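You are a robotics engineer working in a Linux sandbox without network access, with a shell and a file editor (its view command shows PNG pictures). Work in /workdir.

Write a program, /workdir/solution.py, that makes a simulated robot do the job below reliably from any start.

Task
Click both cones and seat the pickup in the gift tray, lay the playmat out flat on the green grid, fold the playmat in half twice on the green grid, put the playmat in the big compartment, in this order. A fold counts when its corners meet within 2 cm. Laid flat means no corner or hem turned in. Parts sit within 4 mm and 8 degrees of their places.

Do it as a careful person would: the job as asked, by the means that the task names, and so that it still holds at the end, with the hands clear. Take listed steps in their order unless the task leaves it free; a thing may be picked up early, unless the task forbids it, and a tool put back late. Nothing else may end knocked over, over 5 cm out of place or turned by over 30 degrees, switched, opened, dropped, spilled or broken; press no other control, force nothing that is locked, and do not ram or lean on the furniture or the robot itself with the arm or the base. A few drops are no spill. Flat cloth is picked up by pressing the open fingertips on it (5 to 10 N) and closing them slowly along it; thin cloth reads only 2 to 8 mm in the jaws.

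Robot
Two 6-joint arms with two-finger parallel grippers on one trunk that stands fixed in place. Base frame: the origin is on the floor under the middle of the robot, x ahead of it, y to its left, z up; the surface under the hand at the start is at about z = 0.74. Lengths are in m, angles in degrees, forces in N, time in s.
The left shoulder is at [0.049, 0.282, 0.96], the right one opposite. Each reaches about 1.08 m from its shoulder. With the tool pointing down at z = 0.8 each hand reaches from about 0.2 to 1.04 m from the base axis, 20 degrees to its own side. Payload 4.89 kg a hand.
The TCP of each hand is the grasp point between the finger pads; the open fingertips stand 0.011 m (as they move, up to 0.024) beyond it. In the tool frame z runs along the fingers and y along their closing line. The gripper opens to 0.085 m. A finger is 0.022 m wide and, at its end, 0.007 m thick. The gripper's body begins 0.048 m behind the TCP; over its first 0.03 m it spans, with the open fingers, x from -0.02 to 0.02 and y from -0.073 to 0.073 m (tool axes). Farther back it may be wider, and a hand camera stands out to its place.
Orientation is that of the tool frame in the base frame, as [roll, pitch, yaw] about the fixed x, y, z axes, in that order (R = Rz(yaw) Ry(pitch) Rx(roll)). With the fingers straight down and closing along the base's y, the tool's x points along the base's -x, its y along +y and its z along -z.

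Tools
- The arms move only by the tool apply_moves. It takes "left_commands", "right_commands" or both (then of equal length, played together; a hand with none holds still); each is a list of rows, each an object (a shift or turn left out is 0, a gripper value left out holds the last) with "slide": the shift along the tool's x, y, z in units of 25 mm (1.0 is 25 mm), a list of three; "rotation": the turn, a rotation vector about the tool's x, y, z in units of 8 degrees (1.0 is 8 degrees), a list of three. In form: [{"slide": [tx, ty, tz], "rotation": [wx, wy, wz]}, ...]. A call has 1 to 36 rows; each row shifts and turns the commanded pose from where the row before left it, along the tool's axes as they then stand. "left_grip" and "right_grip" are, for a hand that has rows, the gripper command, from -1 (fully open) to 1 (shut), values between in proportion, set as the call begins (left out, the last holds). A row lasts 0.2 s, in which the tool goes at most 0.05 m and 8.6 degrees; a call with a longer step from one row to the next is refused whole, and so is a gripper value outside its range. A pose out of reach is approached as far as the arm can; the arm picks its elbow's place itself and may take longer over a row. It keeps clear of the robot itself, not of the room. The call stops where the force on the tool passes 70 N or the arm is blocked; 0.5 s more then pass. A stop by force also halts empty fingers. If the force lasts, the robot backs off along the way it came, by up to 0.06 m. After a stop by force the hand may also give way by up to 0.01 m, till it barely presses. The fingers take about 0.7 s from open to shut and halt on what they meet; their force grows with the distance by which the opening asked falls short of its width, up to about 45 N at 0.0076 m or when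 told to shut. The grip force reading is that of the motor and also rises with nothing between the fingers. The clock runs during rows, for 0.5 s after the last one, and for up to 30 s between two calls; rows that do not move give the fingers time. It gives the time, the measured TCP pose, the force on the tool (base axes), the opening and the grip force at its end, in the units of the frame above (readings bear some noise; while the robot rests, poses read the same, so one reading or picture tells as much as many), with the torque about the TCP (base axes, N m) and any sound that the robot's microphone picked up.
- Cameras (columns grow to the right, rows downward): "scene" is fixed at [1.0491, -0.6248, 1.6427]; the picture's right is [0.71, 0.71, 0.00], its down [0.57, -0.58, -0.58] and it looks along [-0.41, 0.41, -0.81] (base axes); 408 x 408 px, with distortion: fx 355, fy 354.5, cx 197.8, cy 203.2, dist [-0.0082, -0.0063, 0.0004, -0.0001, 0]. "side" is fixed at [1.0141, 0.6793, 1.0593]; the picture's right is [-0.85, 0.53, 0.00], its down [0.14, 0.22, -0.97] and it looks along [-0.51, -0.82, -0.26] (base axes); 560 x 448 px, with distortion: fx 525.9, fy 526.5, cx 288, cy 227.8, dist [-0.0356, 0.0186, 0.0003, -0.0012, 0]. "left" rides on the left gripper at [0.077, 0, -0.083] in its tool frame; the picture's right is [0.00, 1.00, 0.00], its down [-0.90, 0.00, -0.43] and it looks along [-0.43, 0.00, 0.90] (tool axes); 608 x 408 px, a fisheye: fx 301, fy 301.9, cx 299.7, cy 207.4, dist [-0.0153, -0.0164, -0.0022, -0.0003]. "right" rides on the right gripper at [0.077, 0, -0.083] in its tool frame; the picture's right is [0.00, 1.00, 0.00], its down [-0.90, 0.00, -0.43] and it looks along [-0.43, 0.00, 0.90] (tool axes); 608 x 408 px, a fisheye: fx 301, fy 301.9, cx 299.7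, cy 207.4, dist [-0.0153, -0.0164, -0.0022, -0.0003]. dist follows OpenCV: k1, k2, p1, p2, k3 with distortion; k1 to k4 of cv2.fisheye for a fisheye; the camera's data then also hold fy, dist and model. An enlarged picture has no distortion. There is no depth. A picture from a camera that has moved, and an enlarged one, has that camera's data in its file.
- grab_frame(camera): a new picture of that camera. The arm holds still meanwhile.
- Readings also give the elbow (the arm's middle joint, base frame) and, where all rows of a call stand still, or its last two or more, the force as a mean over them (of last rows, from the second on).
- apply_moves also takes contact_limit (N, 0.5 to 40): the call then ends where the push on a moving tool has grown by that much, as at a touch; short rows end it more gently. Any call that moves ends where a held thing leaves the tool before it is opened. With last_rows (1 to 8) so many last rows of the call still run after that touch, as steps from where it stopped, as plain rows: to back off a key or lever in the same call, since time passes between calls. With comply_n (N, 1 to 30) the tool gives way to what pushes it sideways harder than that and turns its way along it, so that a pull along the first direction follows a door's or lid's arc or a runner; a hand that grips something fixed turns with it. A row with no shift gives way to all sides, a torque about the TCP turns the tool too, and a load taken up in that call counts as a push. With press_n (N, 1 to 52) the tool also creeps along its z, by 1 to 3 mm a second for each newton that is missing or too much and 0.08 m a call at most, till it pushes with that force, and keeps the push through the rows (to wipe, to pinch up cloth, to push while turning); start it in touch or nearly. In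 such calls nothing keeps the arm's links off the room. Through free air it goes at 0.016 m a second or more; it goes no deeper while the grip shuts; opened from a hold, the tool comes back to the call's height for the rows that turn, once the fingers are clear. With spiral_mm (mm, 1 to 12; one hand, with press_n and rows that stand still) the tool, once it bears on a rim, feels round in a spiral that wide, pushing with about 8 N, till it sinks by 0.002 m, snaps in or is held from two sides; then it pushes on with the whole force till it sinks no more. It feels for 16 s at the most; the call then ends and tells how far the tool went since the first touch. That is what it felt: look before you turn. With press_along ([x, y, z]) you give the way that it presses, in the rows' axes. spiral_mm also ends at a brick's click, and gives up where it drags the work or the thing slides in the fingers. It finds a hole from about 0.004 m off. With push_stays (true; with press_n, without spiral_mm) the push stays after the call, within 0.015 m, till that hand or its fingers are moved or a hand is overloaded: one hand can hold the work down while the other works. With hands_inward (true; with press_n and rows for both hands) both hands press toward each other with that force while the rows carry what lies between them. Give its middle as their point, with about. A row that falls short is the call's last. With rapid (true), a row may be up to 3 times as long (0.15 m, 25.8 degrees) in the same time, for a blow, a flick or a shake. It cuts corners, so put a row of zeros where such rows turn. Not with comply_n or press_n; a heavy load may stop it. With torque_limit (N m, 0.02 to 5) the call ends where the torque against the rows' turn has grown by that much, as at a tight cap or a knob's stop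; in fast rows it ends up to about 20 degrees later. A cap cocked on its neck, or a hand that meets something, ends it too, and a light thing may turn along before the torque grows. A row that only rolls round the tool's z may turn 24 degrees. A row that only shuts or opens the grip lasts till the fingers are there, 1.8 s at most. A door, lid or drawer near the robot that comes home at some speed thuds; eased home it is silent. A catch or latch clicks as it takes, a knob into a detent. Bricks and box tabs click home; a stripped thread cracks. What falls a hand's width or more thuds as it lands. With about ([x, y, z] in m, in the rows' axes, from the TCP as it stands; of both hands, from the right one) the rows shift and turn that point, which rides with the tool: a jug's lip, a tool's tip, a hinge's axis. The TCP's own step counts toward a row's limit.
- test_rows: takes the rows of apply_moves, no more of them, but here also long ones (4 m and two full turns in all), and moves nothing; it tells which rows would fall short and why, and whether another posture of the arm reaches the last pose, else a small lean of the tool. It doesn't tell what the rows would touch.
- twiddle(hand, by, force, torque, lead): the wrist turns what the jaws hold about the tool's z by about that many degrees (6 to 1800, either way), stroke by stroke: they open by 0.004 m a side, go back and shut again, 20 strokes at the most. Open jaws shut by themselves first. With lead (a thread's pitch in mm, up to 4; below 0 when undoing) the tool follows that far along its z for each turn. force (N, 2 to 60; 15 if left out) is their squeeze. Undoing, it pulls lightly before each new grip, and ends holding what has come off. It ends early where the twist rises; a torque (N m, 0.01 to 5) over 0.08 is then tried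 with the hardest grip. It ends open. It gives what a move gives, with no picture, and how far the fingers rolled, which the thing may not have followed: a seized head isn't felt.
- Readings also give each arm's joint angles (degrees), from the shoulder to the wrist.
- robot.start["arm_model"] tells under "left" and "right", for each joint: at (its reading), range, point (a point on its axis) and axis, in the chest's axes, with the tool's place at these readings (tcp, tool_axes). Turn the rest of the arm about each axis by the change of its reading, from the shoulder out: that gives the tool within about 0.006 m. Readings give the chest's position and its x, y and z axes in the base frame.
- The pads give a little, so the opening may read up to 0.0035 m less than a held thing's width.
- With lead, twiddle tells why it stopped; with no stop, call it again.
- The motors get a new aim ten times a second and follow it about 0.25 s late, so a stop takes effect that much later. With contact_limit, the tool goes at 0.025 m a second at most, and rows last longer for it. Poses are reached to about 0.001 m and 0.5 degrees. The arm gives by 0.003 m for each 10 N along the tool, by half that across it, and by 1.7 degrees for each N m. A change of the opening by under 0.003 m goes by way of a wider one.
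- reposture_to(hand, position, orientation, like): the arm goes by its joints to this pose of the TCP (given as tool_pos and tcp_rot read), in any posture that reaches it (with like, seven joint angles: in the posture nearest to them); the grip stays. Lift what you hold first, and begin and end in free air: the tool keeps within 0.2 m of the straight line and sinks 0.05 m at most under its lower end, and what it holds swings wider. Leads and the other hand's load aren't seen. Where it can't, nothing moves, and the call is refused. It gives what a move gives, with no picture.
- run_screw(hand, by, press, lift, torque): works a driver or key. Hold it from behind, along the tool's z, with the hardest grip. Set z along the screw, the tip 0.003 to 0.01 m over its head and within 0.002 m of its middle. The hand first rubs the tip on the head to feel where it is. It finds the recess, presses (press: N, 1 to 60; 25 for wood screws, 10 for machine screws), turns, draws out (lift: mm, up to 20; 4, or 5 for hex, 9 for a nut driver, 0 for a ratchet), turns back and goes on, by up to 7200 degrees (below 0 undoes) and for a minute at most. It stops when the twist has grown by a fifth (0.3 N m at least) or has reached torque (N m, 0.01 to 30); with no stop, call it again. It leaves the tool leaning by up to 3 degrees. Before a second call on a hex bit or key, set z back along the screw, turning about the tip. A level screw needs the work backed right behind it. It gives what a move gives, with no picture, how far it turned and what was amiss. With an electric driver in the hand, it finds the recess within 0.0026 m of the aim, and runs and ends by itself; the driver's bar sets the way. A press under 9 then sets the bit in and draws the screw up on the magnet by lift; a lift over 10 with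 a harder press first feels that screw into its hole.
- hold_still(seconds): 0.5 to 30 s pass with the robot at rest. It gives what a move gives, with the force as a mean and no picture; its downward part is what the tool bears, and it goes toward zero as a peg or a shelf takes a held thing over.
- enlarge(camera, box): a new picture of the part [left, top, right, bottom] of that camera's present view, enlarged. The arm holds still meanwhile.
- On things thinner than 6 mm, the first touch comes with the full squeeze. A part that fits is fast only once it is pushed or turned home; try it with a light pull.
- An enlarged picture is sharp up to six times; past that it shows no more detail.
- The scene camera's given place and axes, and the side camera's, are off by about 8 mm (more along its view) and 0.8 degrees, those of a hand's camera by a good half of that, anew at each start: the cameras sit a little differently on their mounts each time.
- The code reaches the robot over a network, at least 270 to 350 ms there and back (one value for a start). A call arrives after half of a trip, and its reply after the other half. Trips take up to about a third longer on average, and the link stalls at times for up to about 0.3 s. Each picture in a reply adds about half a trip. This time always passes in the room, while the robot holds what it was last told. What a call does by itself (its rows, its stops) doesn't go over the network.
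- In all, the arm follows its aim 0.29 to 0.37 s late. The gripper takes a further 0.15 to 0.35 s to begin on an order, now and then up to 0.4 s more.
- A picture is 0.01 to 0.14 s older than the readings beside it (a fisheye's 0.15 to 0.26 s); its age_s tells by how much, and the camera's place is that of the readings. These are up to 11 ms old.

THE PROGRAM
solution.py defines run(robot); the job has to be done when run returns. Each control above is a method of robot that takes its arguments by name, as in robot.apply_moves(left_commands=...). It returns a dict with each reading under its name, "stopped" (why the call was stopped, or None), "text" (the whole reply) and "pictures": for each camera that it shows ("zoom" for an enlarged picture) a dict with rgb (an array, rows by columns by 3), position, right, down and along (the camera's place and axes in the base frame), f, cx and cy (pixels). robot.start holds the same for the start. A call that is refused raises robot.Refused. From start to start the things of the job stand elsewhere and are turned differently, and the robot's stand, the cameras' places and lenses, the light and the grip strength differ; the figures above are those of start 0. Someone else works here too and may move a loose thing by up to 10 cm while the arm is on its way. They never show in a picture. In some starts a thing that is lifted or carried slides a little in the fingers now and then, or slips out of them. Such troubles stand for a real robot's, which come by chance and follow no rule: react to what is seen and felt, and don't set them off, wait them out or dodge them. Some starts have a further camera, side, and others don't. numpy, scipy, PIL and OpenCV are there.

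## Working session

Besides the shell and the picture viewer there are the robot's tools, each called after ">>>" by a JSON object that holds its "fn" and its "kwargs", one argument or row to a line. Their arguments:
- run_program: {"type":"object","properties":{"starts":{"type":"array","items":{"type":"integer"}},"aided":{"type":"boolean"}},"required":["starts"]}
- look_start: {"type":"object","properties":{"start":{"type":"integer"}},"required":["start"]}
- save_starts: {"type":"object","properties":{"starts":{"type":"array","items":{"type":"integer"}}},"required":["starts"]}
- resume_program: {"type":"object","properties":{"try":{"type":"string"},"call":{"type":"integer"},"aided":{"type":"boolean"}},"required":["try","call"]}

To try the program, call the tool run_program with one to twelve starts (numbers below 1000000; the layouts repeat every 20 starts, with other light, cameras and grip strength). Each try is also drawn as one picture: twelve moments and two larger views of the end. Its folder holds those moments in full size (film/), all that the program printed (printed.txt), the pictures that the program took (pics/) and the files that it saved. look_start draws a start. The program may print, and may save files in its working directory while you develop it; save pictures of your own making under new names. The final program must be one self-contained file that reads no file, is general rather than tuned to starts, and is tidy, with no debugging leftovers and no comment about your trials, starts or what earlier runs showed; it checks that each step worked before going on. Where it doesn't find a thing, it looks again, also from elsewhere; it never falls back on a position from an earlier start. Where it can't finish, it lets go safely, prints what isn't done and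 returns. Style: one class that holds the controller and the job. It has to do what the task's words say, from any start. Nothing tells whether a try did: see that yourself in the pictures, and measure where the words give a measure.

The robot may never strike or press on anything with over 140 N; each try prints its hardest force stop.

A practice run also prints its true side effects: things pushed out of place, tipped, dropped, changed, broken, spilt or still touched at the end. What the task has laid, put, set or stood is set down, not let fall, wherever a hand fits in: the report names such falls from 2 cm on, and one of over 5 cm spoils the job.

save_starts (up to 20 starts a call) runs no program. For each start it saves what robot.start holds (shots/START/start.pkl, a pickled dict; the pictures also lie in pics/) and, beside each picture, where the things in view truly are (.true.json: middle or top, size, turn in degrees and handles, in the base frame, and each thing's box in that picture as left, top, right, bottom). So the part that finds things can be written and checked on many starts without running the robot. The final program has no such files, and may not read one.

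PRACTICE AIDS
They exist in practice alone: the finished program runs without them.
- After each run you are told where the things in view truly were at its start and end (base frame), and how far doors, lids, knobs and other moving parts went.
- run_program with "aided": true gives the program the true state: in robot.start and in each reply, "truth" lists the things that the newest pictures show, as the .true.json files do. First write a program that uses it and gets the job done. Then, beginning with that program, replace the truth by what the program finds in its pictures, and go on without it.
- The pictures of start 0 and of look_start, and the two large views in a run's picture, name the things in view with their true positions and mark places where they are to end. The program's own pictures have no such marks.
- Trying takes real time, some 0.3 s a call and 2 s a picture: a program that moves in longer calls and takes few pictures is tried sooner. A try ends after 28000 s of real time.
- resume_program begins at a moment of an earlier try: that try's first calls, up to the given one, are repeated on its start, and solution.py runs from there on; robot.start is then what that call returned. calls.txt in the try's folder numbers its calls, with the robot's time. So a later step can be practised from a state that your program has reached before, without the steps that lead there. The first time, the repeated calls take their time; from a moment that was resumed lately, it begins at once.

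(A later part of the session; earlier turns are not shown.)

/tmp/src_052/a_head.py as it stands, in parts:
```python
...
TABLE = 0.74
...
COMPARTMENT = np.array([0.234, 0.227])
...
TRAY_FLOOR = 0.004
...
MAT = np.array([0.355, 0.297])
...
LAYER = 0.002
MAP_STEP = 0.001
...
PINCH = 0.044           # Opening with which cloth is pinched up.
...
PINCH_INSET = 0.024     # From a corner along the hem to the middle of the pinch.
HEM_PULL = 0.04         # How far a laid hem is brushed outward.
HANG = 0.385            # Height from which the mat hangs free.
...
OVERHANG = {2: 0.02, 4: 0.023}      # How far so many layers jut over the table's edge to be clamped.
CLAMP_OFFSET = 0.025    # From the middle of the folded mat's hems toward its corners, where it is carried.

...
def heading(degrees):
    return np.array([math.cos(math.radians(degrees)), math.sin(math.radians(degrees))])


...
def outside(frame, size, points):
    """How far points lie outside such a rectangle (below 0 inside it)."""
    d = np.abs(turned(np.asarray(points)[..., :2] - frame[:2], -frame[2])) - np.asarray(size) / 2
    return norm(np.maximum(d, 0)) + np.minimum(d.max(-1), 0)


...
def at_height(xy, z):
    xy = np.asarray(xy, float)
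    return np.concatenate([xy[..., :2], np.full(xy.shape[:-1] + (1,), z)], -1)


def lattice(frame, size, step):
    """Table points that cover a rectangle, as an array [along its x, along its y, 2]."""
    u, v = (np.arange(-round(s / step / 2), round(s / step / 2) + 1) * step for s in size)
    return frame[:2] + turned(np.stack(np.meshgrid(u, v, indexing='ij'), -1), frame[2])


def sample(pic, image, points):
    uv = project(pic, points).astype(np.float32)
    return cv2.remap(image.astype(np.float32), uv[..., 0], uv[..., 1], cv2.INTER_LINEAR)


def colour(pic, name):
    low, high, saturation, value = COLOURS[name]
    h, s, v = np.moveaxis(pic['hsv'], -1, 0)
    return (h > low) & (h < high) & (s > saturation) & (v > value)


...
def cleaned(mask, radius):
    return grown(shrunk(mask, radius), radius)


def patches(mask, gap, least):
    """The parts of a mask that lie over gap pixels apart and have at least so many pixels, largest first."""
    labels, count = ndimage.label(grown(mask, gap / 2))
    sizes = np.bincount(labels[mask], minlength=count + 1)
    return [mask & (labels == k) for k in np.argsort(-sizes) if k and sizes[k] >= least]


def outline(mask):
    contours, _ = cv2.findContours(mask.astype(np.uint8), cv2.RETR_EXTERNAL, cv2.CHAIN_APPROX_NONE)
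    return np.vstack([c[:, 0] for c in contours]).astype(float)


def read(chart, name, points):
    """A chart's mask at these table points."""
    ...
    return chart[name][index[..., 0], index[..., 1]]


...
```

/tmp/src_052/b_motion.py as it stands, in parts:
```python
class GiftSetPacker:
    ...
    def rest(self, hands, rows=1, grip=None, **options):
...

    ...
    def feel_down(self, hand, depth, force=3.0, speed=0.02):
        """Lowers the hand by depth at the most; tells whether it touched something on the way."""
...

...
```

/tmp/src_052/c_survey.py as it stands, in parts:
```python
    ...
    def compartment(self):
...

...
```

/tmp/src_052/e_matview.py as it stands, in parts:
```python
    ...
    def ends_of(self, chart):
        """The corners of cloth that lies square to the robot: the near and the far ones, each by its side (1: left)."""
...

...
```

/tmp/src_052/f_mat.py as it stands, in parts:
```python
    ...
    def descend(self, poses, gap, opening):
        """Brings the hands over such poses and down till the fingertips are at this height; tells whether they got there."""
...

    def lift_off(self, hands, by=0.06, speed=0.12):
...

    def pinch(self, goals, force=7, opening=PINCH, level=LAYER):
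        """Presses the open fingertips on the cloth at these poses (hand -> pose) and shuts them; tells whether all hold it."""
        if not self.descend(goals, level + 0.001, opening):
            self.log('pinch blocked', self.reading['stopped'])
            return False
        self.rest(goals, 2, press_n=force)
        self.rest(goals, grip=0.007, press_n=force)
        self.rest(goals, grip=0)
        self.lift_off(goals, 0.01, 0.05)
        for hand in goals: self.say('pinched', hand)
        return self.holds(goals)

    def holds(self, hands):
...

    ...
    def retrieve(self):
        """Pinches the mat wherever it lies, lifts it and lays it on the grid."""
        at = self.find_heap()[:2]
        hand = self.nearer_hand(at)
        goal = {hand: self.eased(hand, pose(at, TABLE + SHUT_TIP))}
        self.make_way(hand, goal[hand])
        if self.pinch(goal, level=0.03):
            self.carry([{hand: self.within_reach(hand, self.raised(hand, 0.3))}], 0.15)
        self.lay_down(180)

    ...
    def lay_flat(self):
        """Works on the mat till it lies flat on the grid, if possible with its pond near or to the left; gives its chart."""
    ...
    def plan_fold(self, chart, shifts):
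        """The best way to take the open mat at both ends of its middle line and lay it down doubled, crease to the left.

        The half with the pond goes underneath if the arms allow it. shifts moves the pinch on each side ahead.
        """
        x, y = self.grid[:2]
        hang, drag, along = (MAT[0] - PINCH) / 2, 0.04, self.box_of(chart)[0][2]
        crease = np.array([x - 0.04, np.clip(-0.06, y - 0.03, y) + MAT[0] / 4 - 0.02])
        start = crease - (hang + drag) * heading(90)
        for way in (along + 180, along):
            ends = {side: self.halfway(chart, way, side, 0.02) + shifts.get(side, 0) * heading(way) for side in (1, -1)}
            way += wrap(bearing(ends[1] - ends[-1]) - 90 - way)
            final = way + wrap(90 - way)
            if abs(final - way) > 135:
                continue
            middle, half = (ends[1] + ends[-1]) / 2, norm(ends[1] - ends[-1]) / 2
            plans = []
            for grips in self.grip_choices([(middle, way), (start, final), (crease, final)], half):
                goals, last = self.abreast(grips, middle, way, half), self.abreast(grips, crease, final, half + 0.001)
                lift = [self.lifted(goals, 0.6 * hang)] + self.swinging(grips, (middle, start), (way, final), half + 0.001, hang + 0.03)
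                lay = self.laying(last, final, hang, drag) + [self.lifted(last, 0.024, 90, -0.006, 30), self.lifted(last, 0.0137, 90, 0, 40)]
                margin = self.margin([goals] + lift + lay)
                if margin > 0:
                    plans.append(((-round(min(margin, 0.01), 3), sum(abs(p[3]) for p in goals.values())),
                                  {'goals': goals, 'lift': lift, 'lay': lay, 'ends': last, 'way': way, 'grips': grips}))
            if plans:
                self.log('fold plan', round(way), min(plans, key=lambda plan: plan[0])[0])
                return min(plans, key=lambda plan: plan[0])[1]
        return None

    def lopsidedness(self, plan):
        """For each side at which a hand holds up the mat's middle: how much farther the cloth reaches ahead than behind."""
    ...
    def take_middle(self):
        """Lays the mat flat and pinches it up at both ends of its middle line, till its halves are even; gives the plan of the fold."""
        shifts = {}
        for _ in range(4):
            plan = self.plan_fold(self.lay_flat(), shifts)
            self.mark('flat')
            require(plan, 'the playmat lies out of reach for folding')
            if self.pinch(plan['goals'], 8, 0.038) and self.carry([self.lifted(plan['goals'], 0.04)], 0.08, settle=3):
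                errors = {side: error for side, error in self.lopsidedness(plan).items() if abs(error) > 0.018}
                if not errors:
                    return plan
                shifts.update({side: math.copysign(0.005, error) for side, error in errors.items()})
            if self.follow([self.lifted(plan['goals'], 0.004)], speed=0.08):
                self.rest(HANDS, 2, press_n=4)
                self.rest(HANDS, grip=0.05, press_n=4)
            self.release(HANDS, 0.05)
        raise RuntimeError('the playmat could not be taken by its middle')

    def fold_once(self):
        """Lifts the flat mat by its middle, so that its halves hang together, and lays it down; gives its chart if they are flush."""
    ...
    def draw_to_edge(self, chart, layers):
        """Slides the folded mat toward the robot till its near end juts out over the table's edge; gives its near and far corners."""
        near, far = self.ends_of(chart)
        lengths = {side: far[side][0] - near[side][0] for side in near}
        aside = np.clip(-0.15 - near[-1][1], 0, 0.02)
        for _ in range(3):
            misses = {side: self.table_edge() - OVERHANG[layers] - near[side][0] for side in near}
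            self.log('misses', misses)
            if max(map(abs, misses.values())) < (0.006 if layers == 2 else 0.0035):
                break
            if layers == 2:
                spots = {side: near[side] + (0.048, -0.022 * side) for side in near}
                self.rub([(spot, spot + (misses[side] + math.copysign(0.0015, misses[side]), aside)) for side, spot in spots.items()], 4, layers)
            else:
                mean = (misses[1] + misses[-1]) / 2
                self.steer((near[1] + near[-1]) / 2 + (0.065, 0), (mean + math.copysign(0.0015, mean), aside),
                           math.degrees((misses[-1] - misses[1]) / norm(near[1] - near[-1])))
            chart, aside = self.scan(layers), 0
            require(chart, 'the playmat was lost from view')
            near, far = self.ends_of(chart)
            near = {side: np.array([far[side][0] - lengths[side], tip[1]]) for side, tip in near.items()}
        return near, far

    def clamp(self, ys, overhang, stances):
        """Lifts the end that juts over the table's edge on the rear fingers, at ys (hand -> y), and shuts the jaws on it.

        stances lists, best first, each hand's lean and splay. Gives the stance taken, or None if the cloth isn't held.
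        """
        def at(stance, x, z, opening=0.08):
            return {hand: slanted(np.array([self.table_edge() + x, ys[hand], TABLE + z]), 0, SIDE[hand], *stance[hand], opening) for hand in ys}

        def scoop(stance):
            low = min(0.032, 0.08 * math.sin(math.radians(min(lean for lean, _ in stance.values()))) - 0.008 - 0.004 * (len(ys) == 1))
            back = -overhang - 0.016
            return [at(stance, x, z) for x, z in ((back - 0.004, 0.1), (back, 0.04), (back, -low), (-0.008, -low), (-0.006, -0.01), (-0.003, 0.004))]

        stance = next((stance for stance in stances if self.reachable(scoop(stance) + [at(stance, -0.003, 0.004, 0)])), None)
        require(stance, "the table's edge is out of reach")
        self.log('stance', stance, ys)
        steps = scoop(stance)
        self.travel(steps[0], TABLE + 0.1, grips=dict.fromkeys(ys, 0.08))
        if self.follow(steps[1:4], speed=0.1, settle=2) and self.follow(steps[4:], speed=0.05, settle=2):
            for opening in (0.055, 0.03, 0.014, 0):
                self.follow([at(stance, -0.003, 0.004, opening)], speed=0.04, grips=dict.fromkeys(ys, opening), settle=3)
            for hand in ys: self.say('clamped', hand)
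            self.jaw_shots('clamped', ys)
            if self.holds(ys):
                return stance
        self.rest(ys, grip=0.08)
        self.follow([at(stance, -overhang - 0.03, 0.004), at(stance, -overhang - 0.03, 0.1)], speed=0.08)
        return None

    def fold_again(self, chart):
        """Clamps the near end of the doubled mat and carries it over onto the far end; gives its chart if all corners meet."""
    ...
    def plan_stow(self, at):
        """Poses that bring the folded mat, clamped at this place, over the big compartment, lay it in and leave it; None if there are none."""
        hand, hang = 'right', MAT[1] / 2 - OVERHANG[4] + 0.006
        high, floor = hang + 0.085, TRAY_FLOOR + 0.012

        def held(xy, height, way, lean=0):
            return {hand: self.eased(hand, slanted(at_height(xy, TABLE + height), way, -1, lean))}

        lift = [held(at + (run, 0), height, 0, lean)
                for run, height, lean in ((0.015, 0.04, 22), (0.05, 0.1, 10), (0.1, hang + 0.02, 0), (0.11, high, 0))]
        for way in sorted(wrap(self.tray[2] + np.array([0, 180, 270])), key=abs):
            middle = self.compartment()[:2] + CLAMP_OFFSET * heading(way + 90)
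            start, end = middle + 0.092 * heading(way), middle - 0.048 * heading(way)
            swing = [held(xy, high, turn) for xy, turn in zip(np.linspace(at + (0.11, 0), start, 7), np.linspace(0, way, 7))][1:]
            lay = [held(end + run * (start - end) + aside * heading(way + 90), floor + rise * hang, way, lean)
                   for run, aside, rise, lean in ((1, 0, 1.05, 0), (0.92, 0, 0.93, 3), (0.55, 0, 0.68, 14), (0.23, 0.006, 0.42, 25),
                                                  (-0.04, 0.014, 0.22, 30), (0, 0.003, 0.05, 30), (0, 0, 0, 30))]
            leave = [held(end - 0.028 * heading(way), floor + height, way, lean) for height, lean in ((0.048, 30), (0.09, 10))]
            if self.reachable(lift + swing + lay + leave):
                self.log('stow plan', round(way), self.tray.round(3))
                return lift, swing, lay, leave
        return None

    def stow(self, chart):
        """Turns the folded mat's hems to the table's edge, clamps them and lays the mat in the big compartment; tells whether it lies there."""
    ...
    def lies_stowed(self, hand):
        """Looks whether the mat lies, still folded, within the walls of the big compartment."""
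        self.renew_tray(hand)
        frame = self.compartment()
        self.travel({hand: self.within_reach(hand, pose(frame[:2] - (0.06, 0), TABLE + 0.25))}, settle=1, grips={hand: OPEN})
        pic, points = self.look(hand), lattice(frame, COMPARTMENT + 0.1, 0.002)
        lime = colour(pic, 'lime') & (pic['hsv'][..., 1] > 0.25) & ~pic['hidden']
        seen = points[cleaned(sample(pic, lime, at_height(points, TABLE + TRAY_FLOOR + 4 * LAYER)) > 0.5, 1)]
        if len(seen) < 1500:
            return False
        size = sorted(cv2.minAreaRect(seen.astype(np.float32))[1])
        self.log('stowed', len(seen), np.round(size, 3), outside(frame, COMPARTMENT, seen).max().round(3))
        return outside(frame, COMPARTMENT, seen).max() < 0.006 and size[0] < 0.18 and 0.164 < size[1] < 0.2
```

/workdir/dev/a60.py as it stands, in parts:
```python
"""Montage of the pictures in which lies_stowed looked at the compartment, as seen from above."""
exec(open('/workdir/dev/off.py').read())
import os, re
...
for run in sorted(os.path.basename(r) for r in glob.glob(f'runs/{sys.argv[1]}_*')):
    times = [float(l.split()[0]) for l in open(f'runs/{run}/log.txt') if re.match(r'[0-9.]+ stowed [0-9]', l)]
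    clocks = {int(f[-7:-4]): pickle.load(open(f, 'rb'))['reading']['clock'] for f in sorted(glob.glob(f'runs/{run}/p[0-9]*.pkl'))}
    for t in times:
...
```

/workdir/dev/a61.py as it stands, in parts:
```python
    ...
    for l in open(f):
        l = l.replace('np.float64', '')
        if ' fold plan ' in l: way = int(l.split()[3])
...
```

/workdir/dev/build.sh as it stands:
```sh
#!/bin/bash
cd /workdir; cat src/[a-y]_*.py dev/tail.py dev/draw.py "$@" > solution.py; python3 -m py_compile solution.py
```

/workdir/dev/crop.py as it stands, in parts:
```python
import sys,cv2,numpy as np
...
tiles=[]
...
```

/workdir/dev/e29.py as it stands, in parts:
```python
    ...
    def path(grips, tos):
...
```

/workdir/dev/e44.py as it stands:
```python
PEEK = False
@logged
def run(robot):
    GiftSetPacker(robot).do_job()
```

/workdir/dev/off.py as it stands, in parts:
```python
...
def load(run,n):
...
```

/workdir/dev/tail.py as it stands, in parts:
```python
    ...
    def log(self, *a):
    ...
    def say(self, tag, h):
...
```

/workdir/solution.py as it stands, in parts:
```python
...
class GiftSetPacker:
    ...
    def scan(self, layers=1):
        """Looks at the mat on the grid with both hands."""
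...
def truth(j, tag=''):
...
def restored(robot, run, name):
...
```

```bash
cd /workdir; cat > dev/a62.py <<'EOF'
exec(open('/workdir/dev/off.py').read())
import os, re
ims = []
for run in sorted(os.path.basename(r) for pat in sys.argv[1:] for r in glob.glob(f'runs/{pat}_*')):
    times = [float(l.split()[0]) for l in open(f'runs/{run}/log.txt') if re.match(r'[0-9.]+ stowed [0-9]', l)]
    clocks = {int(f[-7:-4]): pickle.load(open(f, 'rb'))['reading']['clock'] for f in sorted(glob.glob(f'runs/{run}/p[0-9]*.pkl'))}
    for t in times:
        n = max(k for k, c in clocks.items() if abs(c - t) < 0.06)
        j, pic = load(run, n)
        frame = j.compartment()
        points = lattice(frame, COMPARTMENT + 0.1, MAP_STEP)
        lime = colour(pic, 'lime') & (pic['hsv'][..., 1] > 0.25) & ~pic['hidden']
        lime = cleaned(sample(pic, lime, at_height(points, TABLE + TRAY_FLOOR + 4 * LAYER)) > 0.5, 2)
        seen = points[lime]
        size = sorted(cv2.minAreaRect(seen.astype(np.float32))[1])
        band = patches(lime, 1, 100)[0]
        hull = cv2.fillConvexPoly(np.zeros(lime.shape, np.uint8), cv2.convexHull(outline(band).astype(np.int32)), 1) > 0
        road = cleaned(hull & ~band, 4)
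        road = patches(road, 1, 100)[0]
        border = ndimage.distance_transform_edt(~road)[band].max()
        print(run, n, lime.sum(), np.round(size, 3), 'out', outside(frame, COMPARTMENT, seen).max().round(3), 'band', band.sum(), 'depth', ndimage.distance_transform_edt(band).max().round(1), 'border', border.round(1))
EOF
python3 dev/a62.py 050 052
```

```text
050_start21 84 12132 [0.159 0.176] out -0.023 band 8659 depth 29.0 border 66.2
050_start22 72 11794 [0.149 0.189] out -0.009 band 8507 depth 27.0 border 59.2
050_start25 83 11851 [0.152 0.185] out -0.015 band 8462 depth 26.1 border 60.8
050_start28 74 11834 [0.155 0.185] out -0.007 band 8546 depth 26.6 border 60.9
050_start30 82 12100 [0.159 0.172] out -0.015 band 8928 depth 27.0 border 60.0
050_start31 88 11229 [0.159 0.16 ] out -0.011 band 8026 depth 26.0 border 57.8
050_start32 71 12101 [0.155 0.174] out -0.013 band 8612 depth 27.0 border 67.5
050_start34 72 12296 [0.152 0.182] out -0.012 band 8887 depth 27.0 border 65.3
050_start35 84 12186 [0.156 0.179] out -0.014 band 8814 depth 27.0 border 61.8
050_start36 67 12631 [0.153 0.184] out -0.017 band 9133 depth 27.0 border 61.7
050_start37 108 11281 [0.149 0.177] out -0.02 band 8175 depth 27.0 border 67.4
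050_start39 75 12387 [0.153 0.174] out -0.014 band 9262 depth 29.0 border 70.3
052_start200 61 12464 [0.154 0.181] out -0.003 band 9043 depth 27.3 border 63.8
052_start201 62 12398 [0.155 0.18 ] out -0.001 band 8876 depth 27.2 border 64.1
052_start202 63 8122 [0.153 0.162] out 0.002 band 4776 depth 14.9 border 47.5
052_start202 111 12347 [0.173 0.191] out -0.012 band 6652 depth 29.0 border 72.1
052_start203 133 12086 [0.156 0.176] out 0.002 band 8813 depth 26.6 border 61.3
052_start204 64 12224 [0.152 0.173] out -0.002 band 8849 depth 27.9 border 66.6
052_start205 68 11980 [0.152 0.183] out -0.006 band 8682 depth 27.7 border 60.4
052_start206 61 11763 [0.157 0.173] out 0.004 band 8529 depth 26.7 border 59.4
052_start207 66 12448 [0.153 0.176] out -0.0 band 9103 depth 28.0 border 64.6
052_start208 80 12156 [0.153 0.188] out 0.009 band 8970 depth 29.1 border 64.4
052_start209 61 12004 [0.152 0.182] out -0.006 band 8526 depth 25.8 border 58.6
052_start210 60 11482 [0.156 0.163] out 0.004 band 8261 depth 27.0 border 59.4
052_start211 96 12764 [0.161 0.206] out 0.001 band 9141 depth 27.7 border 65.1
```

```bash
cd /workdir; python3 - <<'EOF'
p='src/f_mat.py'; s=open(p).read()
def rep(a, b):
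    global s
    assert s.count(a) == 1, (s.count(a), a)
    s = s.replace(a, b)
# pinch / nip
rep('''    def pinch(self, goals, force=7, opening=PINCH, level=LAYER):
        """Presses the open fingertips on the cloth at these poses (hand -> pose) and shuts them; tells whether all hold it."""
        if not self.descend(goals, level + 0.001, opening):
            self.log('pinch blocked', self.reading['stopped'])
            return False
        self.rest(goals, 2, press_n=force)
        self.rest(goals, grip=0.007, press_n=force)
        self.rest(goals, grip=0)
        self.lift_off(goals, 0.01, 0.05)
        for hand in goals: self.say('pinched', hand)
        return self.holds(goals)
''','''    def nip(self, hands, force=7):
        """Presses the open fingertips on the cloth under them and shuts them; tells whether all hands hold it."""
        self.rest(hands, 2, press_n=force)
        self.rest(hands, grip=0.007, press_n=force)
        self.rest(hands, grip=0)
        self.lift_off(hands, 0.01, 0.05)
        for hand in hands: self.say('pinched', hand)
        return self.holds(hands)

    def pinch(self, goals, force=7, opening=PINCH):
        """Pinches up flat cloth at these poses (hand -> pose); tells whether all hands hold it."""
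        return self.descend(goals, LAYER + 0.001, opening) and self.nip(goals, force)
''')
rep('''        if self.pinch(goal, level=0.03):
''','''        if self.descend(goal, 0.04, PINCH) and self.feel_down(hand, 0.045) and self.nip([hand]):
''')
# first fold: skew
rep('''        shifts = {}
        for _ in range(4):
            plan = self.plan_fold(self.lay_flat(), shifts)''','''        shifts = {1: -0.002, -1: -0.0005}
        for attempt in range(4):
            plan = self.plan_fold(self.lay_flat(), shifts)''')
rep('''                errors = {side: error for side, error in self.lopsidedness(plan).items() if abs(error) > 0.018}
                if not errors:
                    return plan
                shifts.update({side: math.copysign(0.005, error) for side, error in errors.items()})
''','''                errors = {side: error - EVEN[side] for side, error in self.lopsidedness(plan).items()}
                if max(map(abs, errors.values())) < 0.017 and abs(errors[1] - errors[-1]) < 0.0125 + 0.003 * attempt:
                    return plan
                shifts = {side: shifts[side] + np.clip(errors[side] / 2, -0.005, 0.005) for side in shifts}
''')
rep("shifts.get(side, 0) * heading(way)", "shifts[side] * heading(way)")
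# draw to edge
rep('''        near, far = self.ends_of(chart)
        lengths = {side: far[side][0] - near[side][0] for side in near}
        aside = np.clip(-0.15 - near[-1][1], 0, 0.02)
        for _ in range(3):
''','''        near, far = self.ends_of(chart)
        lengths = {side: far[side][0] - near[side][0] if layers == 2 else MAT[1] / 2 - 0.001 for side in near}
        aside = np.clip(-0.15 - near[-1][1], 0, 0.02)
        for attempt in range(4):
            near = {side: np.array([far[side][0] - lengths[side], tip[1]]) for side, tip in near.items()}
''')
rep('''            if max(map(abs, misses.values())) < (0.006 if layers == 2 else 0.0035):
''','''            if attempt == 3 or max(map(abs, misses.values())) < (0.006 if layers == 2 else 0.0035):
''')
rep('''            near, far = self.ends_of(chart)
            near = {side: np.array([far[side][0] - lengths[side], tip[1]]) for side, tip in near.items()}
        return near, far
''','''            near, far = self.ends_of(chart)
        return near, far
''')
rep("low = min(0.032, 0.08 * math.sin(math.radians(min(lean for lean, _ in stance.values()))) - 0.008 - 0.004 * (len(ys) == 1))",
    "low = min(overhang + 0.012, 0.08 * math.sin(math.radians(min(lean for lean, _ in stance.values()))) - 0.008 - 0.004 * (len(ys) == 1))")
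rep('''            for hand in ys: self.say('clamped', hand)
''','''            self.rest(ys, 2)
            for hand in ys: self.say('clamped', hand)
''')
# stow
rep("middle = self.compartment()[:2] + CLAMP_OFFSET * heading(way + 90)", "middle = self.compartment()[:2] + (CLAMP_OFFSET - 0.009) * heading(way + 90)")
rep('''(0.55, 0, 0.68, 14), (0.23, 0.006, 0.42, 25),
                                                  (-0.04, 0.014, 0.22, 30), (0, 0.003, 0.05, 30), (0, 0, 0, 30))]''',
    '''(0.55, 0, 0.68, 14), (0.23, 0.002, 0.4, 25),
                                                  (0.03, 0.006, 0.17, 30), (0, 0, 0, 30))]''')
rep("if len(seen) < 1500:", "if len(seen) < 2600:")
rep("< 0.006 and size[0] < 0.18 and 0.164 < size[1] < 0.2", "< 0.008 and size[0] < 0.17 and 0.164 < size[1] < 0.2")
open(p,'w').write(s)
p='src/a_head.py'; s=open(p).read()
rep("CLAMP_OFFSET = 0.025 ","CLAMP_OFFSET = 0.018 ")
rep("HEM_PULL = 0.04 ", "EVEN = {1: 0.009, -1: 0.001}        # How lopsided the mat looks to each side's camera when it hangs evenly by its middle.\nHEM_PULL = 0.04 ")
open(p,'w').write(s)
EOF
grep -h "misses" runs/050_*/log.txt runs/052_*/log.txt | sed -E 's/np.float64//g; s/([0-9]\.[0-9]{3})[0-9]+/\1/g' | awk '{$1=""; print}' | paste - - - - | head -40; sed -n '/def draw_to_edge/,/return near, far/p' src/f_mat.py
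```

```text
 misses {-1: (-0.050), 1: (-0.053)}	 misses {-1: (-0.005), 1: (-0.009)}	 misses {-1: (-0.000), 1: (-0.002)}	 misses {-1: (-0.086), 1: (-0.069)}
 misses {-1: (-0.002), 1: (0.000)}	 misses {-1: (-0.063), 1: (-0.052)}	 misses {-1: (0.000), 1: (-0.007)}	 misses {-1: (0.002), 1: (-0.005)}
 misses {-1: (-0.092), 1: (-0.082)}	 misses {-1: (-0.004), 1: (2.696e-05)}	 misses {-1: (-0.001), 1: (0.000)}	 misses {-1: (-0.061), 1: (-0.052)}
 misses {-1: (-0.006), 1: (-0.002)}	 misses {-1: (0.001), 1: (0.002)}	 misses {-1: (-0.095), 1: (-0.078)}	 misses {-1: (-0.003), 1: (0.001)}
 misses {-1: (-0.062), 1: (-0.052)}	 misses {-1: (0.002), 1: (-0.004)}	 misses {-1: (-0.086), 1: (-0.081)}	 misses {-1: (-0.003), 1: (-0.002)}
 misses {-1: (-0.060), 1: (-0.051)}	 misses {-1: (0.001), 1: (-0.001)}	 misses {-1: (-0.068), 1: (-0.084)}	 misses {-1: (-0.001), 1: (0.000)}
 misses {-1: (-0.060), 1: (-0.051)}	 misses {-1: (0.000), 1: (-0.000)}	 misses {-1: (-0.090), 1: (-0.081)}	 misses {-1: (0.001), 1: (0.002)}
 misses {-1: (-0.065), 1: (-0.054)}	 misses {-1: (0.002), 1: (-0.002)}	 misses {-1: (-0.092), 1: (-0.078)}	 misses {-1: (-0.003), 1: (-0.000)}
 misses {-1: (-0.002), 1: (0.000)}	 misses {-1: (-0.062), 1: (-0.055)}	 misses {-1: (0.004), 1: (-0.003)}	 misses {-1: (-0.087), 1: (-0.079)}
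 misses {-1: (0.000), 1: (0.001)}	 misses {-1: (-0.064), 1: (-0.056)}	 misses {-1: (0.002), 1: (-0.005)}	 misses {-1: (-0.086), 1: (-0.085)}
 misses {-1: (-0.001), 1: (0.001)}	 misses {-1: (-0.063), 1: (-0.054)}	 misses {-1: (0.004), 1: (-0.002)}	 misses {-1: (-0.085), 1: (-0.075)}
 misses {-1: (-0.000), 1: (0.000)}	 misses {-1: (-0.059), 1: (-0.052)}	 misses {-1: (0.005), 1: (-0.004)}	 misses {-1: (-0.087), 1: (-0.077)}
 misses {-1: (0.001), 1: (0.000)}	 misses {-1: (-0.058), 1: (-0.051)}	 misses {-1: (-0.000), 1: (-0.000)}	 misses {-1: (-0.101), 1: (-0.065)}
 misses {-1: (-0.004), 1: (-0.004)}	 misses {-1: (0.001), 1: (0.001)}	 misses {-1: (-0.065), 1: (-0.052)}	 misses {-1: (-0.000), 1: (-0.001)}
 misses {-1: (-0.086), 1: (-0.082)}	 misses {-1: (0.000), 1: (0.000)}	 misses {-1: (-0.060), 1: (-0.051)}	 misses {-1: (0.004), 1: (-0.003)}
 misses {-1: (-0.084), 1: (-0.081)}	 misses {-1: (-0.000), 1: (0.002)}	 misses {-1: (-0.064), 1: (-0.054)}	 misses {-1: (0.002), 1: (-0.005)}
 misses {-1: (-0.096), 1: (-0.065)}	 misses {-1: (-0.008), 1: (-0.011)}	 misses {-1: (0.000), 1: (0.000)}	 misses {-1: (-0.043), 1: (-0.050)}
 misses {-1: (-0.009), 1: (-0.006)}	 misses {-1: (-0.000), 1: (0.001)}	 misses {-1: (-0.099), 1: (-0.069)}	 misses {-1: (-0.000), 1: (0.002)}
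 misses {-1: (-0.061), 1: (-0.054)}	 misses {-1: (0.000), 1: (-0.006)}	 misses {-1: (0.002), 1: (-0.002)}	 misses {-1: (-0.093), 1: (-0.073)}
 misses {-1: (-0.004), 1: (-0.001)}	 misses {-1: (-0.001), 1: (0.000)}	 misses {-1: (-0.061), 1: (-0.049)}	 misses {-1: (0.004), 1: (-0.001)}
 misses {-1: (-0.088), 1: (-0.077)}	 misses {-1: (-0.003), 1: (-0.001)}	 misses {-1: (-0.062), 1: (-0.053)}	 misses {-1: (0.003), 1: (-0.004)}
 misses {-1: (-0.079), 1: (-0.085)}	 misses {-1: (0.001), 1: (0.001)}	 misses {-1: (-0.061), 1: (-0.052)}	 misses {-1: (-0.002), 1: (-0.004)}
 misses {-1: (-0.077), 1: (-0.085)}	 misses {-1: (-0.000), 1: (0.000)}	 misses {-1: (-0.060), 1: (-0.050)}	 misses {-1: (0.001), 1: (-0.000)}
 misses {-1: (-0.090), 1: (-0.069)}	 misses {-1: (-0.002), 1: (-0.002)}	 misses {-1: (-0.064), 1: (-0.054)}	 misses {-1: (0.000), 1: (-0.006)}
 misses {-1: (0.000), 1: (-0.006)}	 misses {-1: (-0.083), 1: (-0.086)}	 misses {-1: (-0.002), 1: (0.000)}	 misses {-1: (-0.062), 1: (-0.051)}
 misses {-1: (-0.000), 1: (-0.005)}	 misses {-1: (-0.079), 1: (-0.086)}	 misses {-1: (-0.000), 1: (0.000)}	 misses {-1: (-0.063), 1: (-0.051)}
 misses {-1: (0.003), 1: (0.001)}	 misses {-1: (-0.077), 1: (-0.080)}	 misses {-1: (-0.000), 1: (-8.244e-05)}	 misses {-1: (-0.063), 1: (-0.049)}
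 misses {-1: (0.001), 1: (0.007)}	 misses {-1: (0.002), 1: (0.008)}	 misses {-1: (-0.086), 1: (-0.083)}	 misses {-1: (0.000), 1: (0.001)}
    def draw_to_edge(self, chart, layers):
        """Slides the folded mat toward the robot till its near end juts out over the table's edge; gives its near and far corners."""
        near, far = self.ends_of(chart)
        lengths = {side: far[side][0] - near[side][0] if layers == 2 else MAT[1] / 2 - 0.001 for side in near}
        aside = np.clip(-0.15 - near[-1][1], 0, 0.02)
        for attempt in range(4):
            near = {side: np.array([far[side][0] - lengths[side], tip[1]]) for side, tip in near.items()}
            misses = {side: self.table_edge() - OVERHANG[layers] - near[side][0] for side in near}
            self.log('misses', misses)
            if attempt == 3 or max(map(abs, misses.values())) < (0.006 if layers == 2 else 0.0035):
                break
            if layers == 2:
                spots = {side: near[side] + (0.048, -0.022 * side) for side in near}
                self.rub([(spot, spot + (misses[side] + math.copysign(0.0015, misses[side]), aside)) for side, spot in spots.items()], 4, layers)
            else:
                mean = (misses[1] + misses[-1]) / 2
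                self.steer((near[1] + near[-1]) / 2 + (0.065, 0), (mean + math.copysign(0.0015, mean), aside),
                           math.degrees((misses[-1] - misses[1]) / norm(near[1] - near[-1])))
            chart, aside = self.scan(layers), 0
            require(chart, 'the playmat was lost from view')
            near, far = self.ends_of(chart)
        return near, far
```

```bash
cd /workdir; sed -i 's|MAT\[1\] / 2 - 0.001 for side in near|MAT[1] / 2 - 0.0025 for side in near|' src/f_mat.py; grep -E "^STATE" runs/052_start211/log.txt | head -8; cat > dev/e45.py <<'EOF'
PEEK = False
@logged
def run(robot):
    j = restored(robot, 52, 'flat')
    j.lays = 1
    doubled = j.fold_once()
    quartered = doubled and j.fold_again(doubled)
    j.log('RESULT', bool(doubled), bool(quartered), quartered and j.stow(quartered))
    truth(j, 'end')
    j.retrieve()
    j.scan()
EOF
dev/build.sh dev/e45.py; sed -i 's/shifts = {1: -0.002, -1: -0.0005}/shifts = {1: 0, -1: 0}/' solution.py; python3 dev/lint.py solution.py | head -3
```

```text
STATE scan call 103 clock 189.8 wall 472
STATE scan1 call 112 clock 208.3 wall 538
STATE scan2 call 131 clock 258.1 wall 798
STATE scan3 call 140 clock 276.3 wall 849
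STATE scan4 call 149 clock 293.6 wall 902
STATE flat call 149 clock 293.6 wall 902
STATE fold1 call 168 clock 338.5 wall 1138
STATE scan5 call 171 clock 341.6 wall 1147
undefined set()
unused method __init__
unused method ear_shot
```

>>> {"fn": "resume_program", "kwargs": {
  "try": "052_start211",
  "call": 149,
  "aided": true
}}

```text
start 211: the program ran to its end; ended at 610 s after 147 calls; force stops 0; side effects: none; picture: runs/053_start211/film.png
truly, at the start (base frame, m): gift tray middle [0.643, -0.153, 0.76], turned 164.0 degrees; mini pickup middle [0.64, 0.133, 0.753], turned -47.0 degrees; traffic cone middle [0.708, 0.174, 0.76], turned 159.0 degrees; traffic cone middle [0.547, 0.268, 0.76], turned -67.0 degrees; playmat middle [0.921, 0.222, 0.76], its own corners [[0.885, 0.334, 0.745], [0.843, 0.161, 0.746], [0.957, 0.109, 0.778], [1.008, 0.291, 0.745]], 29% lying open; green grid top [0.7, -0.04, 0.74], turned 90.0 degrees; big compartment top [0.633, -0.19, 0.744], turned 164.0 degrees; toy tray middle [0.683, 0.326, 0.746], turned -85.0 degrees; yellow plug middle [0.545, 0.527, 0.746], turned 0.0 degrees; red plug middle [0.645, 0.532, 0.746], turned 0.0 degrees; black plug middle [0.595, 0.575, 0.746], turned 0.0 degrees; green plug middle [0.695, 0.557, 0.746], turned 0.0 degrees
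truly, at the end (base frame, m): gift tray middle [0.642, -0.469, 0.76], turned 164.0 degrees; mini pickup middle [0.673, -0.36, 0.775], turned 164.0 degrees; traffic cone middle [0.598, -0.338, 0.79], turned 161.0 degrees; traffic cone middle [0.748, -0.381, 0.79], turned -67.0 degrees; playmat middle [0.596, -0.081, 0.755], its own corners [[0.716, 0.001, 0.76], [0.743, -0.08, 0.741], [0.544, -0.009, 0.741], [0.509, -0.047, 0.741]], 29% lying open; green grid top [0.7, -0.04, 0.74], turned 90.0 degrees; big compartment top [0.631, -0.506, 0.744], turned 164.0 degrees; toy tray middle [0.683, 0.326, 0.746], turned -85.0 degrees; mat tray middle [0.92, 0.224, 0.757], turned -109.0 degrees
truly, parts that move: supply switch turns from -12 (shut) to 12 (open) degrees: -12 at the start, -12 to -12 on the way, -12 at the end
```

```bash
cd /workdir; grep -v -E "STATE|rubbed|^ " runs/053_start211/log.txt | sed -E 's/np.float64//g; s/([0-9]\.[0-9]{4})[0-9]+/\1/g' | cut -c1-170; python3 dev/crop.py view/v1.png 6 300 runs/053_start211/x_*.png
```

```text
296.3 call 3 pic 2 scan TRUE [[879, 85, 1], [525, 85, 1], [523, -208, 5], [879, -212, 2]] 0.98
296.3 flatness [ 0.699 -0.066 -0.182] [0.36  0.306] 0.977 [0.06  0.059 0.065 0.059] 0.023 -0.03 True True
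296.3 tauten 0.007 0 3 -0.002
296.3 fold plan 180 (-0.01, (179.1801))
296.3 call 3 pic 2 flat TRUE [[879, 85, 1], [525, 85, 1], [523, -208, 5], [879, -212, 2]] 0.98
312.0 pinched left [0.7005, 0.0544, 0.7711, 89.7002, -0.101, -0.1995] F [-0.9, -0.2, -0.4] w 0.0024 gf 21.5 []
312.0 pinched right [0.6991, -0.1985, 0.7714, 89.6999, 0.0995, -0.1005] F [0.0, -1.2, 0.6] w 0.0023 gf 25.8 []
314.0 lopsided {-1: (0.0020), 1: (-0.0050)} [0.0024, 0.0023]
326.7 call 20 pic 6 scan TRUE [[866, 85, 1], [525, 50, 1], [576, -241, 5], [857, -210, 2]] 0.87
326.7 flatness [ 0.71  -0.075  5.898] [0.341 0.301] 0.865 [0.061 0.058 0.063 0.059] 0.021 -0.03 True False
326.7 tauten 0.073 0 1 0.016
326.7 rub [[[0.592, -0.218], [0.554, -0.222]], [[0.834, -0.19], [0.878, -0.185]]] {'left': array([-84., -11., -14.]), 'right': array([96.,  0.,  0.])}
345.3 call 29 pic 8 scan TRUE [[863, 90, 1], [520, 54, 1], [537, -242, 5], [894, -202, 2]] 0.99
345.3 flatness [ 0.7   -0.08   5.851] [0.36 0.31] 0.983 [0.06  0.06  0.065 0.059] 0.024 -0.016 True True
345.3 tauten 0.011 2 3 0.013
345.3 rub [[[0.868, -0.187], [0.876, -0.192]], [[0.543, 0.037], [0.532, 0.045]]] {'left': array([55.,  0.,  0.]), 'right': array([55.,  0.,  0.])}
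360.9 call 38 pic 10 scan TRUE [[869, 90, 1], [515, 56, 1], [542, -238, 5], [897, -205, 2]] 0.99
360.9 flatness [ 0.703 -0.077  5.323] [0.362 0.305] 0.985 [0.06  0.061 0.066 0.059] 0.023 -0.013 True True
360.9 tauten 0.005 0 3 0.0
360.9 fold plan 186 (-0.01, (192.2361))
360.9 call 38 pic 10 flat TRUE [[869, 90, 1], [515, 56, 1], [542, -238, 5], [897, -205, 2]] 0.99
376.0 pinched left [0.6947, 0.0434, 0.7714, 96.3, 0.497, 0.0549] F [-0.3, 0.5, -0.4] w 0.0025 gf 25.7 []
376.0 pinched right [0.7198, -0.2082, 0.7714, 96.4, -0.0223, 0.1988] F [-0.2, 0.6, 0.1] w 0.0026 gf 25.5 []
378.0 lopsided {-1: (0.0010), 1: (0.0110)} [0.0025, 0.0026]
401.4 call 57 pic 14 scan TRUE [[819, -157, 2], [814, -153, 1], [517, -154, 1], [519, -154, 4]] 0.51
401.4 call 57 pic 14 fold1 TRUE [[819, -157, 2], [814, -153, 1], [517, -154, 1], [519, -154, 4]] 0.51
401.4 folded [[0.292, 0.174], [0.298, 0.18]] [0.061 0.066] [0.185 0.309]
401.4 misses {-1: (-0.0590), 1: (-0.0527)}
401.4 rub [[[0.566, -0.13], [0.505, -0.128]], [[0.56, 0.0], [0.505, 0.002]]] {'left': array([  3., -10.,  -0.]), 'right': array([ 3., 10.,  0.])}
417.8 call 66 pic 16 scan TRUE [[758, -172, 2], [755, -167, 1], [459, -149, -5], [460, -150, 0]] 0.51
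417.8 misses {-1: (0.0018), 1: (-0.0047)}
417.8 stance {'left': (42, 8), 'right': (34, 8)} {'left': (-0.0138), 'right': (-0.1292)}
438.9 clamped left [0.4601, -0.0102, 0.7627, -92.837, -8.4621, -42.0755] F [0.5, -0.2, 3.8] w 0.0035 gf 25.7 []
438.9 clamped right [0.4637, -0.1328, 0.7659, 92.1221, 8.6311, -34.5259] F [1.4, -0.1, 4.5] w 0.0033 gf 25.8 []
443.7 call 78 pic 18 mid TRUE [[761, -172, 2], [758, -166, 1], [705, -166, 98], [705, -166, 97]] 0.27
446.9 call 81 pic 20 mid TRUE [[761, -172, 2], [759, -166, 1], [738, -166, 58], [738, -167, 56]] 0.26
462.5 call 87 pic 22 scan TRUE [[767, -170, 3], [764, -165, 1], [765, -170, 6], [768, -169, 4]] 0.27
462.5 call 87 pic 22 fold2 TRUE [[767, -170, 3], [764, -165, 1], [765, -170, 6], [768, -169, 4]] 0.27
462.5 folded [[0.147, 0.179], [0.143, 0.176]] [0.024 0.062] [0.155 0.186]
480.3 steered right [0.6096, -0.0849, 0.7592, -89.7004, 0.5005, -0.0974] F [1.1, 0.0, 6.0] w 0.0711 gf 1.4 []
485.8 call 96 pic 24 scan TRUE [[533, -2, 3], [536, -7, 1], [536, -3, 6], [533, -3, 4]] 0.27
485.8 misses {-1: (-0.0854), 1: (-0.0778)}
500.0 steered right [0.5196, -0.0697, 0.7592, -2.5997, 0.0863, -0.3042] F [1.4, 0.3, 7.1] w 0.0713 gf 2.0 []
505.5 call 105 pic 26 scan TRUE [[458, 22, -7], [460, 16, -7], [459, 21, 2], [457, 21, -4]] 0.26
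505.5 misses {-1: (-0.0006), 1: (-1.7783e-05)}
505.5 call 105 pic 26 twisted TRUE [[458, 22, -7], [460, 16, -7], [459, 21, 2], [457, 21, -4]] 0.26
513.2 stow plan -16 [  0.639  -0.47  163.698]
513.2 stance {'right': (42, 0)} {'right': (-0.0447)}
534.0 clamped right [0.4609, -0.0445, 0.765, 89.9386, -0.1549, -42.1998] F [2.1, -1.0, 5.1] w 0.005 gf 26.0 []
552.3 call 123 pic 27 stowed TRUE [[565, -414, 7], [568, -419, 5], [573, -415, 11], [568, -414, 8]] 0.26
559.5 stowed 2931 [0.154 0.169] -0.019
559.5 RESULT True True True
559.5 call 127 pic 29 end TRUE [[565, -414, 7], [568, -419, 5], [573, -415, 11], [568, -414, 8]] 0.26
567.0 heap (array([ 0.6232 , -0.5040, -7.1250]), True)
587.1 pinched right [0.6237, -0.504, 0.7782, -0.2999, 0.0995, -0.1005] F [0.7, -0.7, 0.0] w 0.0032 gf 26.0 []
590.2 LAY DOWN None [0.0845, 0.0032]
609.3 call 147 pic 34 scan TRUE [[716, 1, 20], [743, -80, 1], [544, -9, 1], [509, -47, 1]] 0.29
609.3 flatness [ 0.602 -0.085 93.289] [0.159 0.278] 0.276 [ 0.024  0.063  0.017 -0.001] -0.001 0.027 False False
wall 1120 Wed Dec 23 05:21:01 2026
```

View /workdir/view/v1.png

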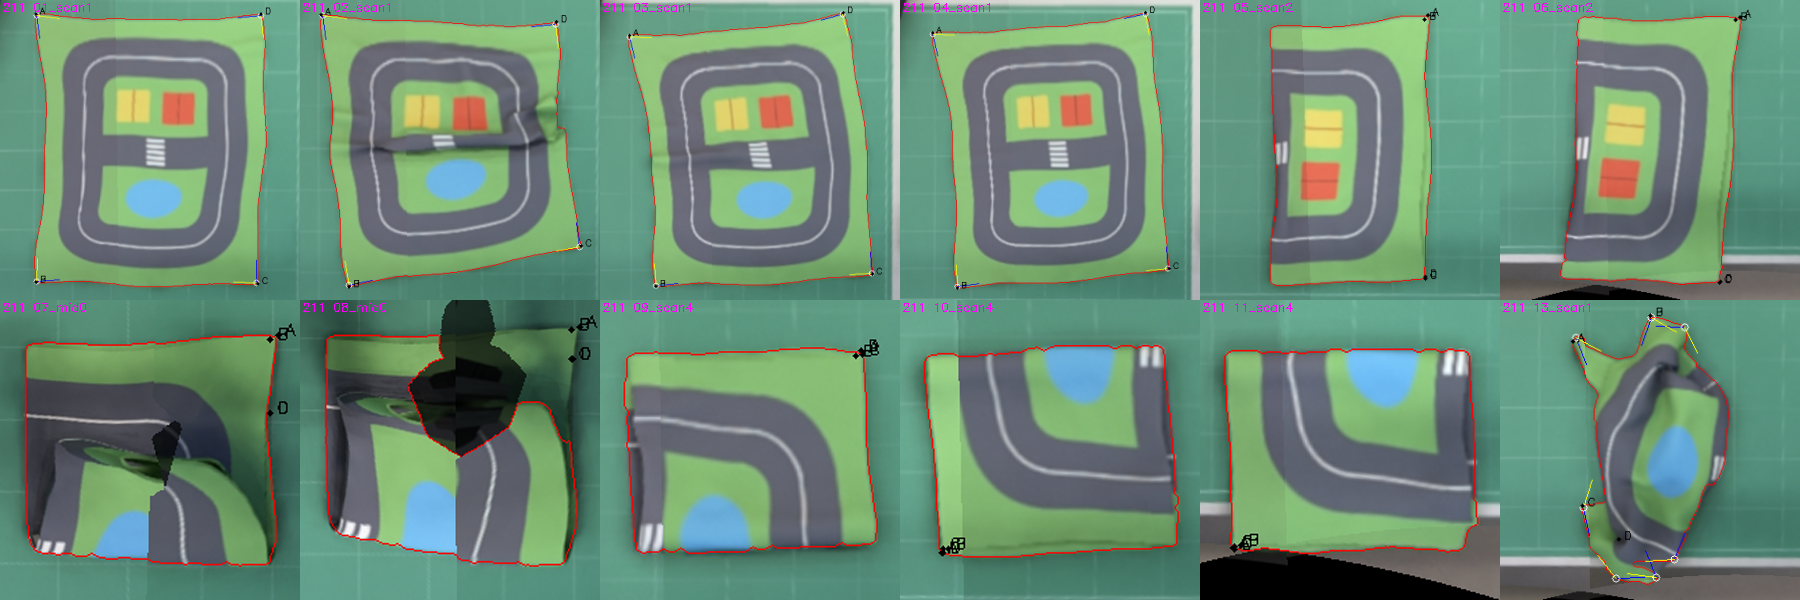

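```bash
cd /workdir; sed -i 's/(0.03, 0.006, 0.17, 30)/(0.03, 0.005, 0.17, 30)/; s/0.164 < size\[1\] < 0.2/0.163 < size[1] < 0.2/' src/f_mat.py; dev/build.sh dev/e44.py && python3 dev/t29.py | awk '{print $1, $(NF-3)}' | tr '\n' ';'; rm -rf /tmp/src_054; cp -r src /tmp/src_054
```

```text
0 0.188;1 0.091;2 0.233;3 0.131;4 0.23;5 0.312;6 0.143;7 0.201;8 0.27;9 0.231;10 0.174;11 0.195;12 0.249;13 0.186;14 0.188;15 0.213;16 0.176;17 0.075;18 0.258;19 0.104;
```

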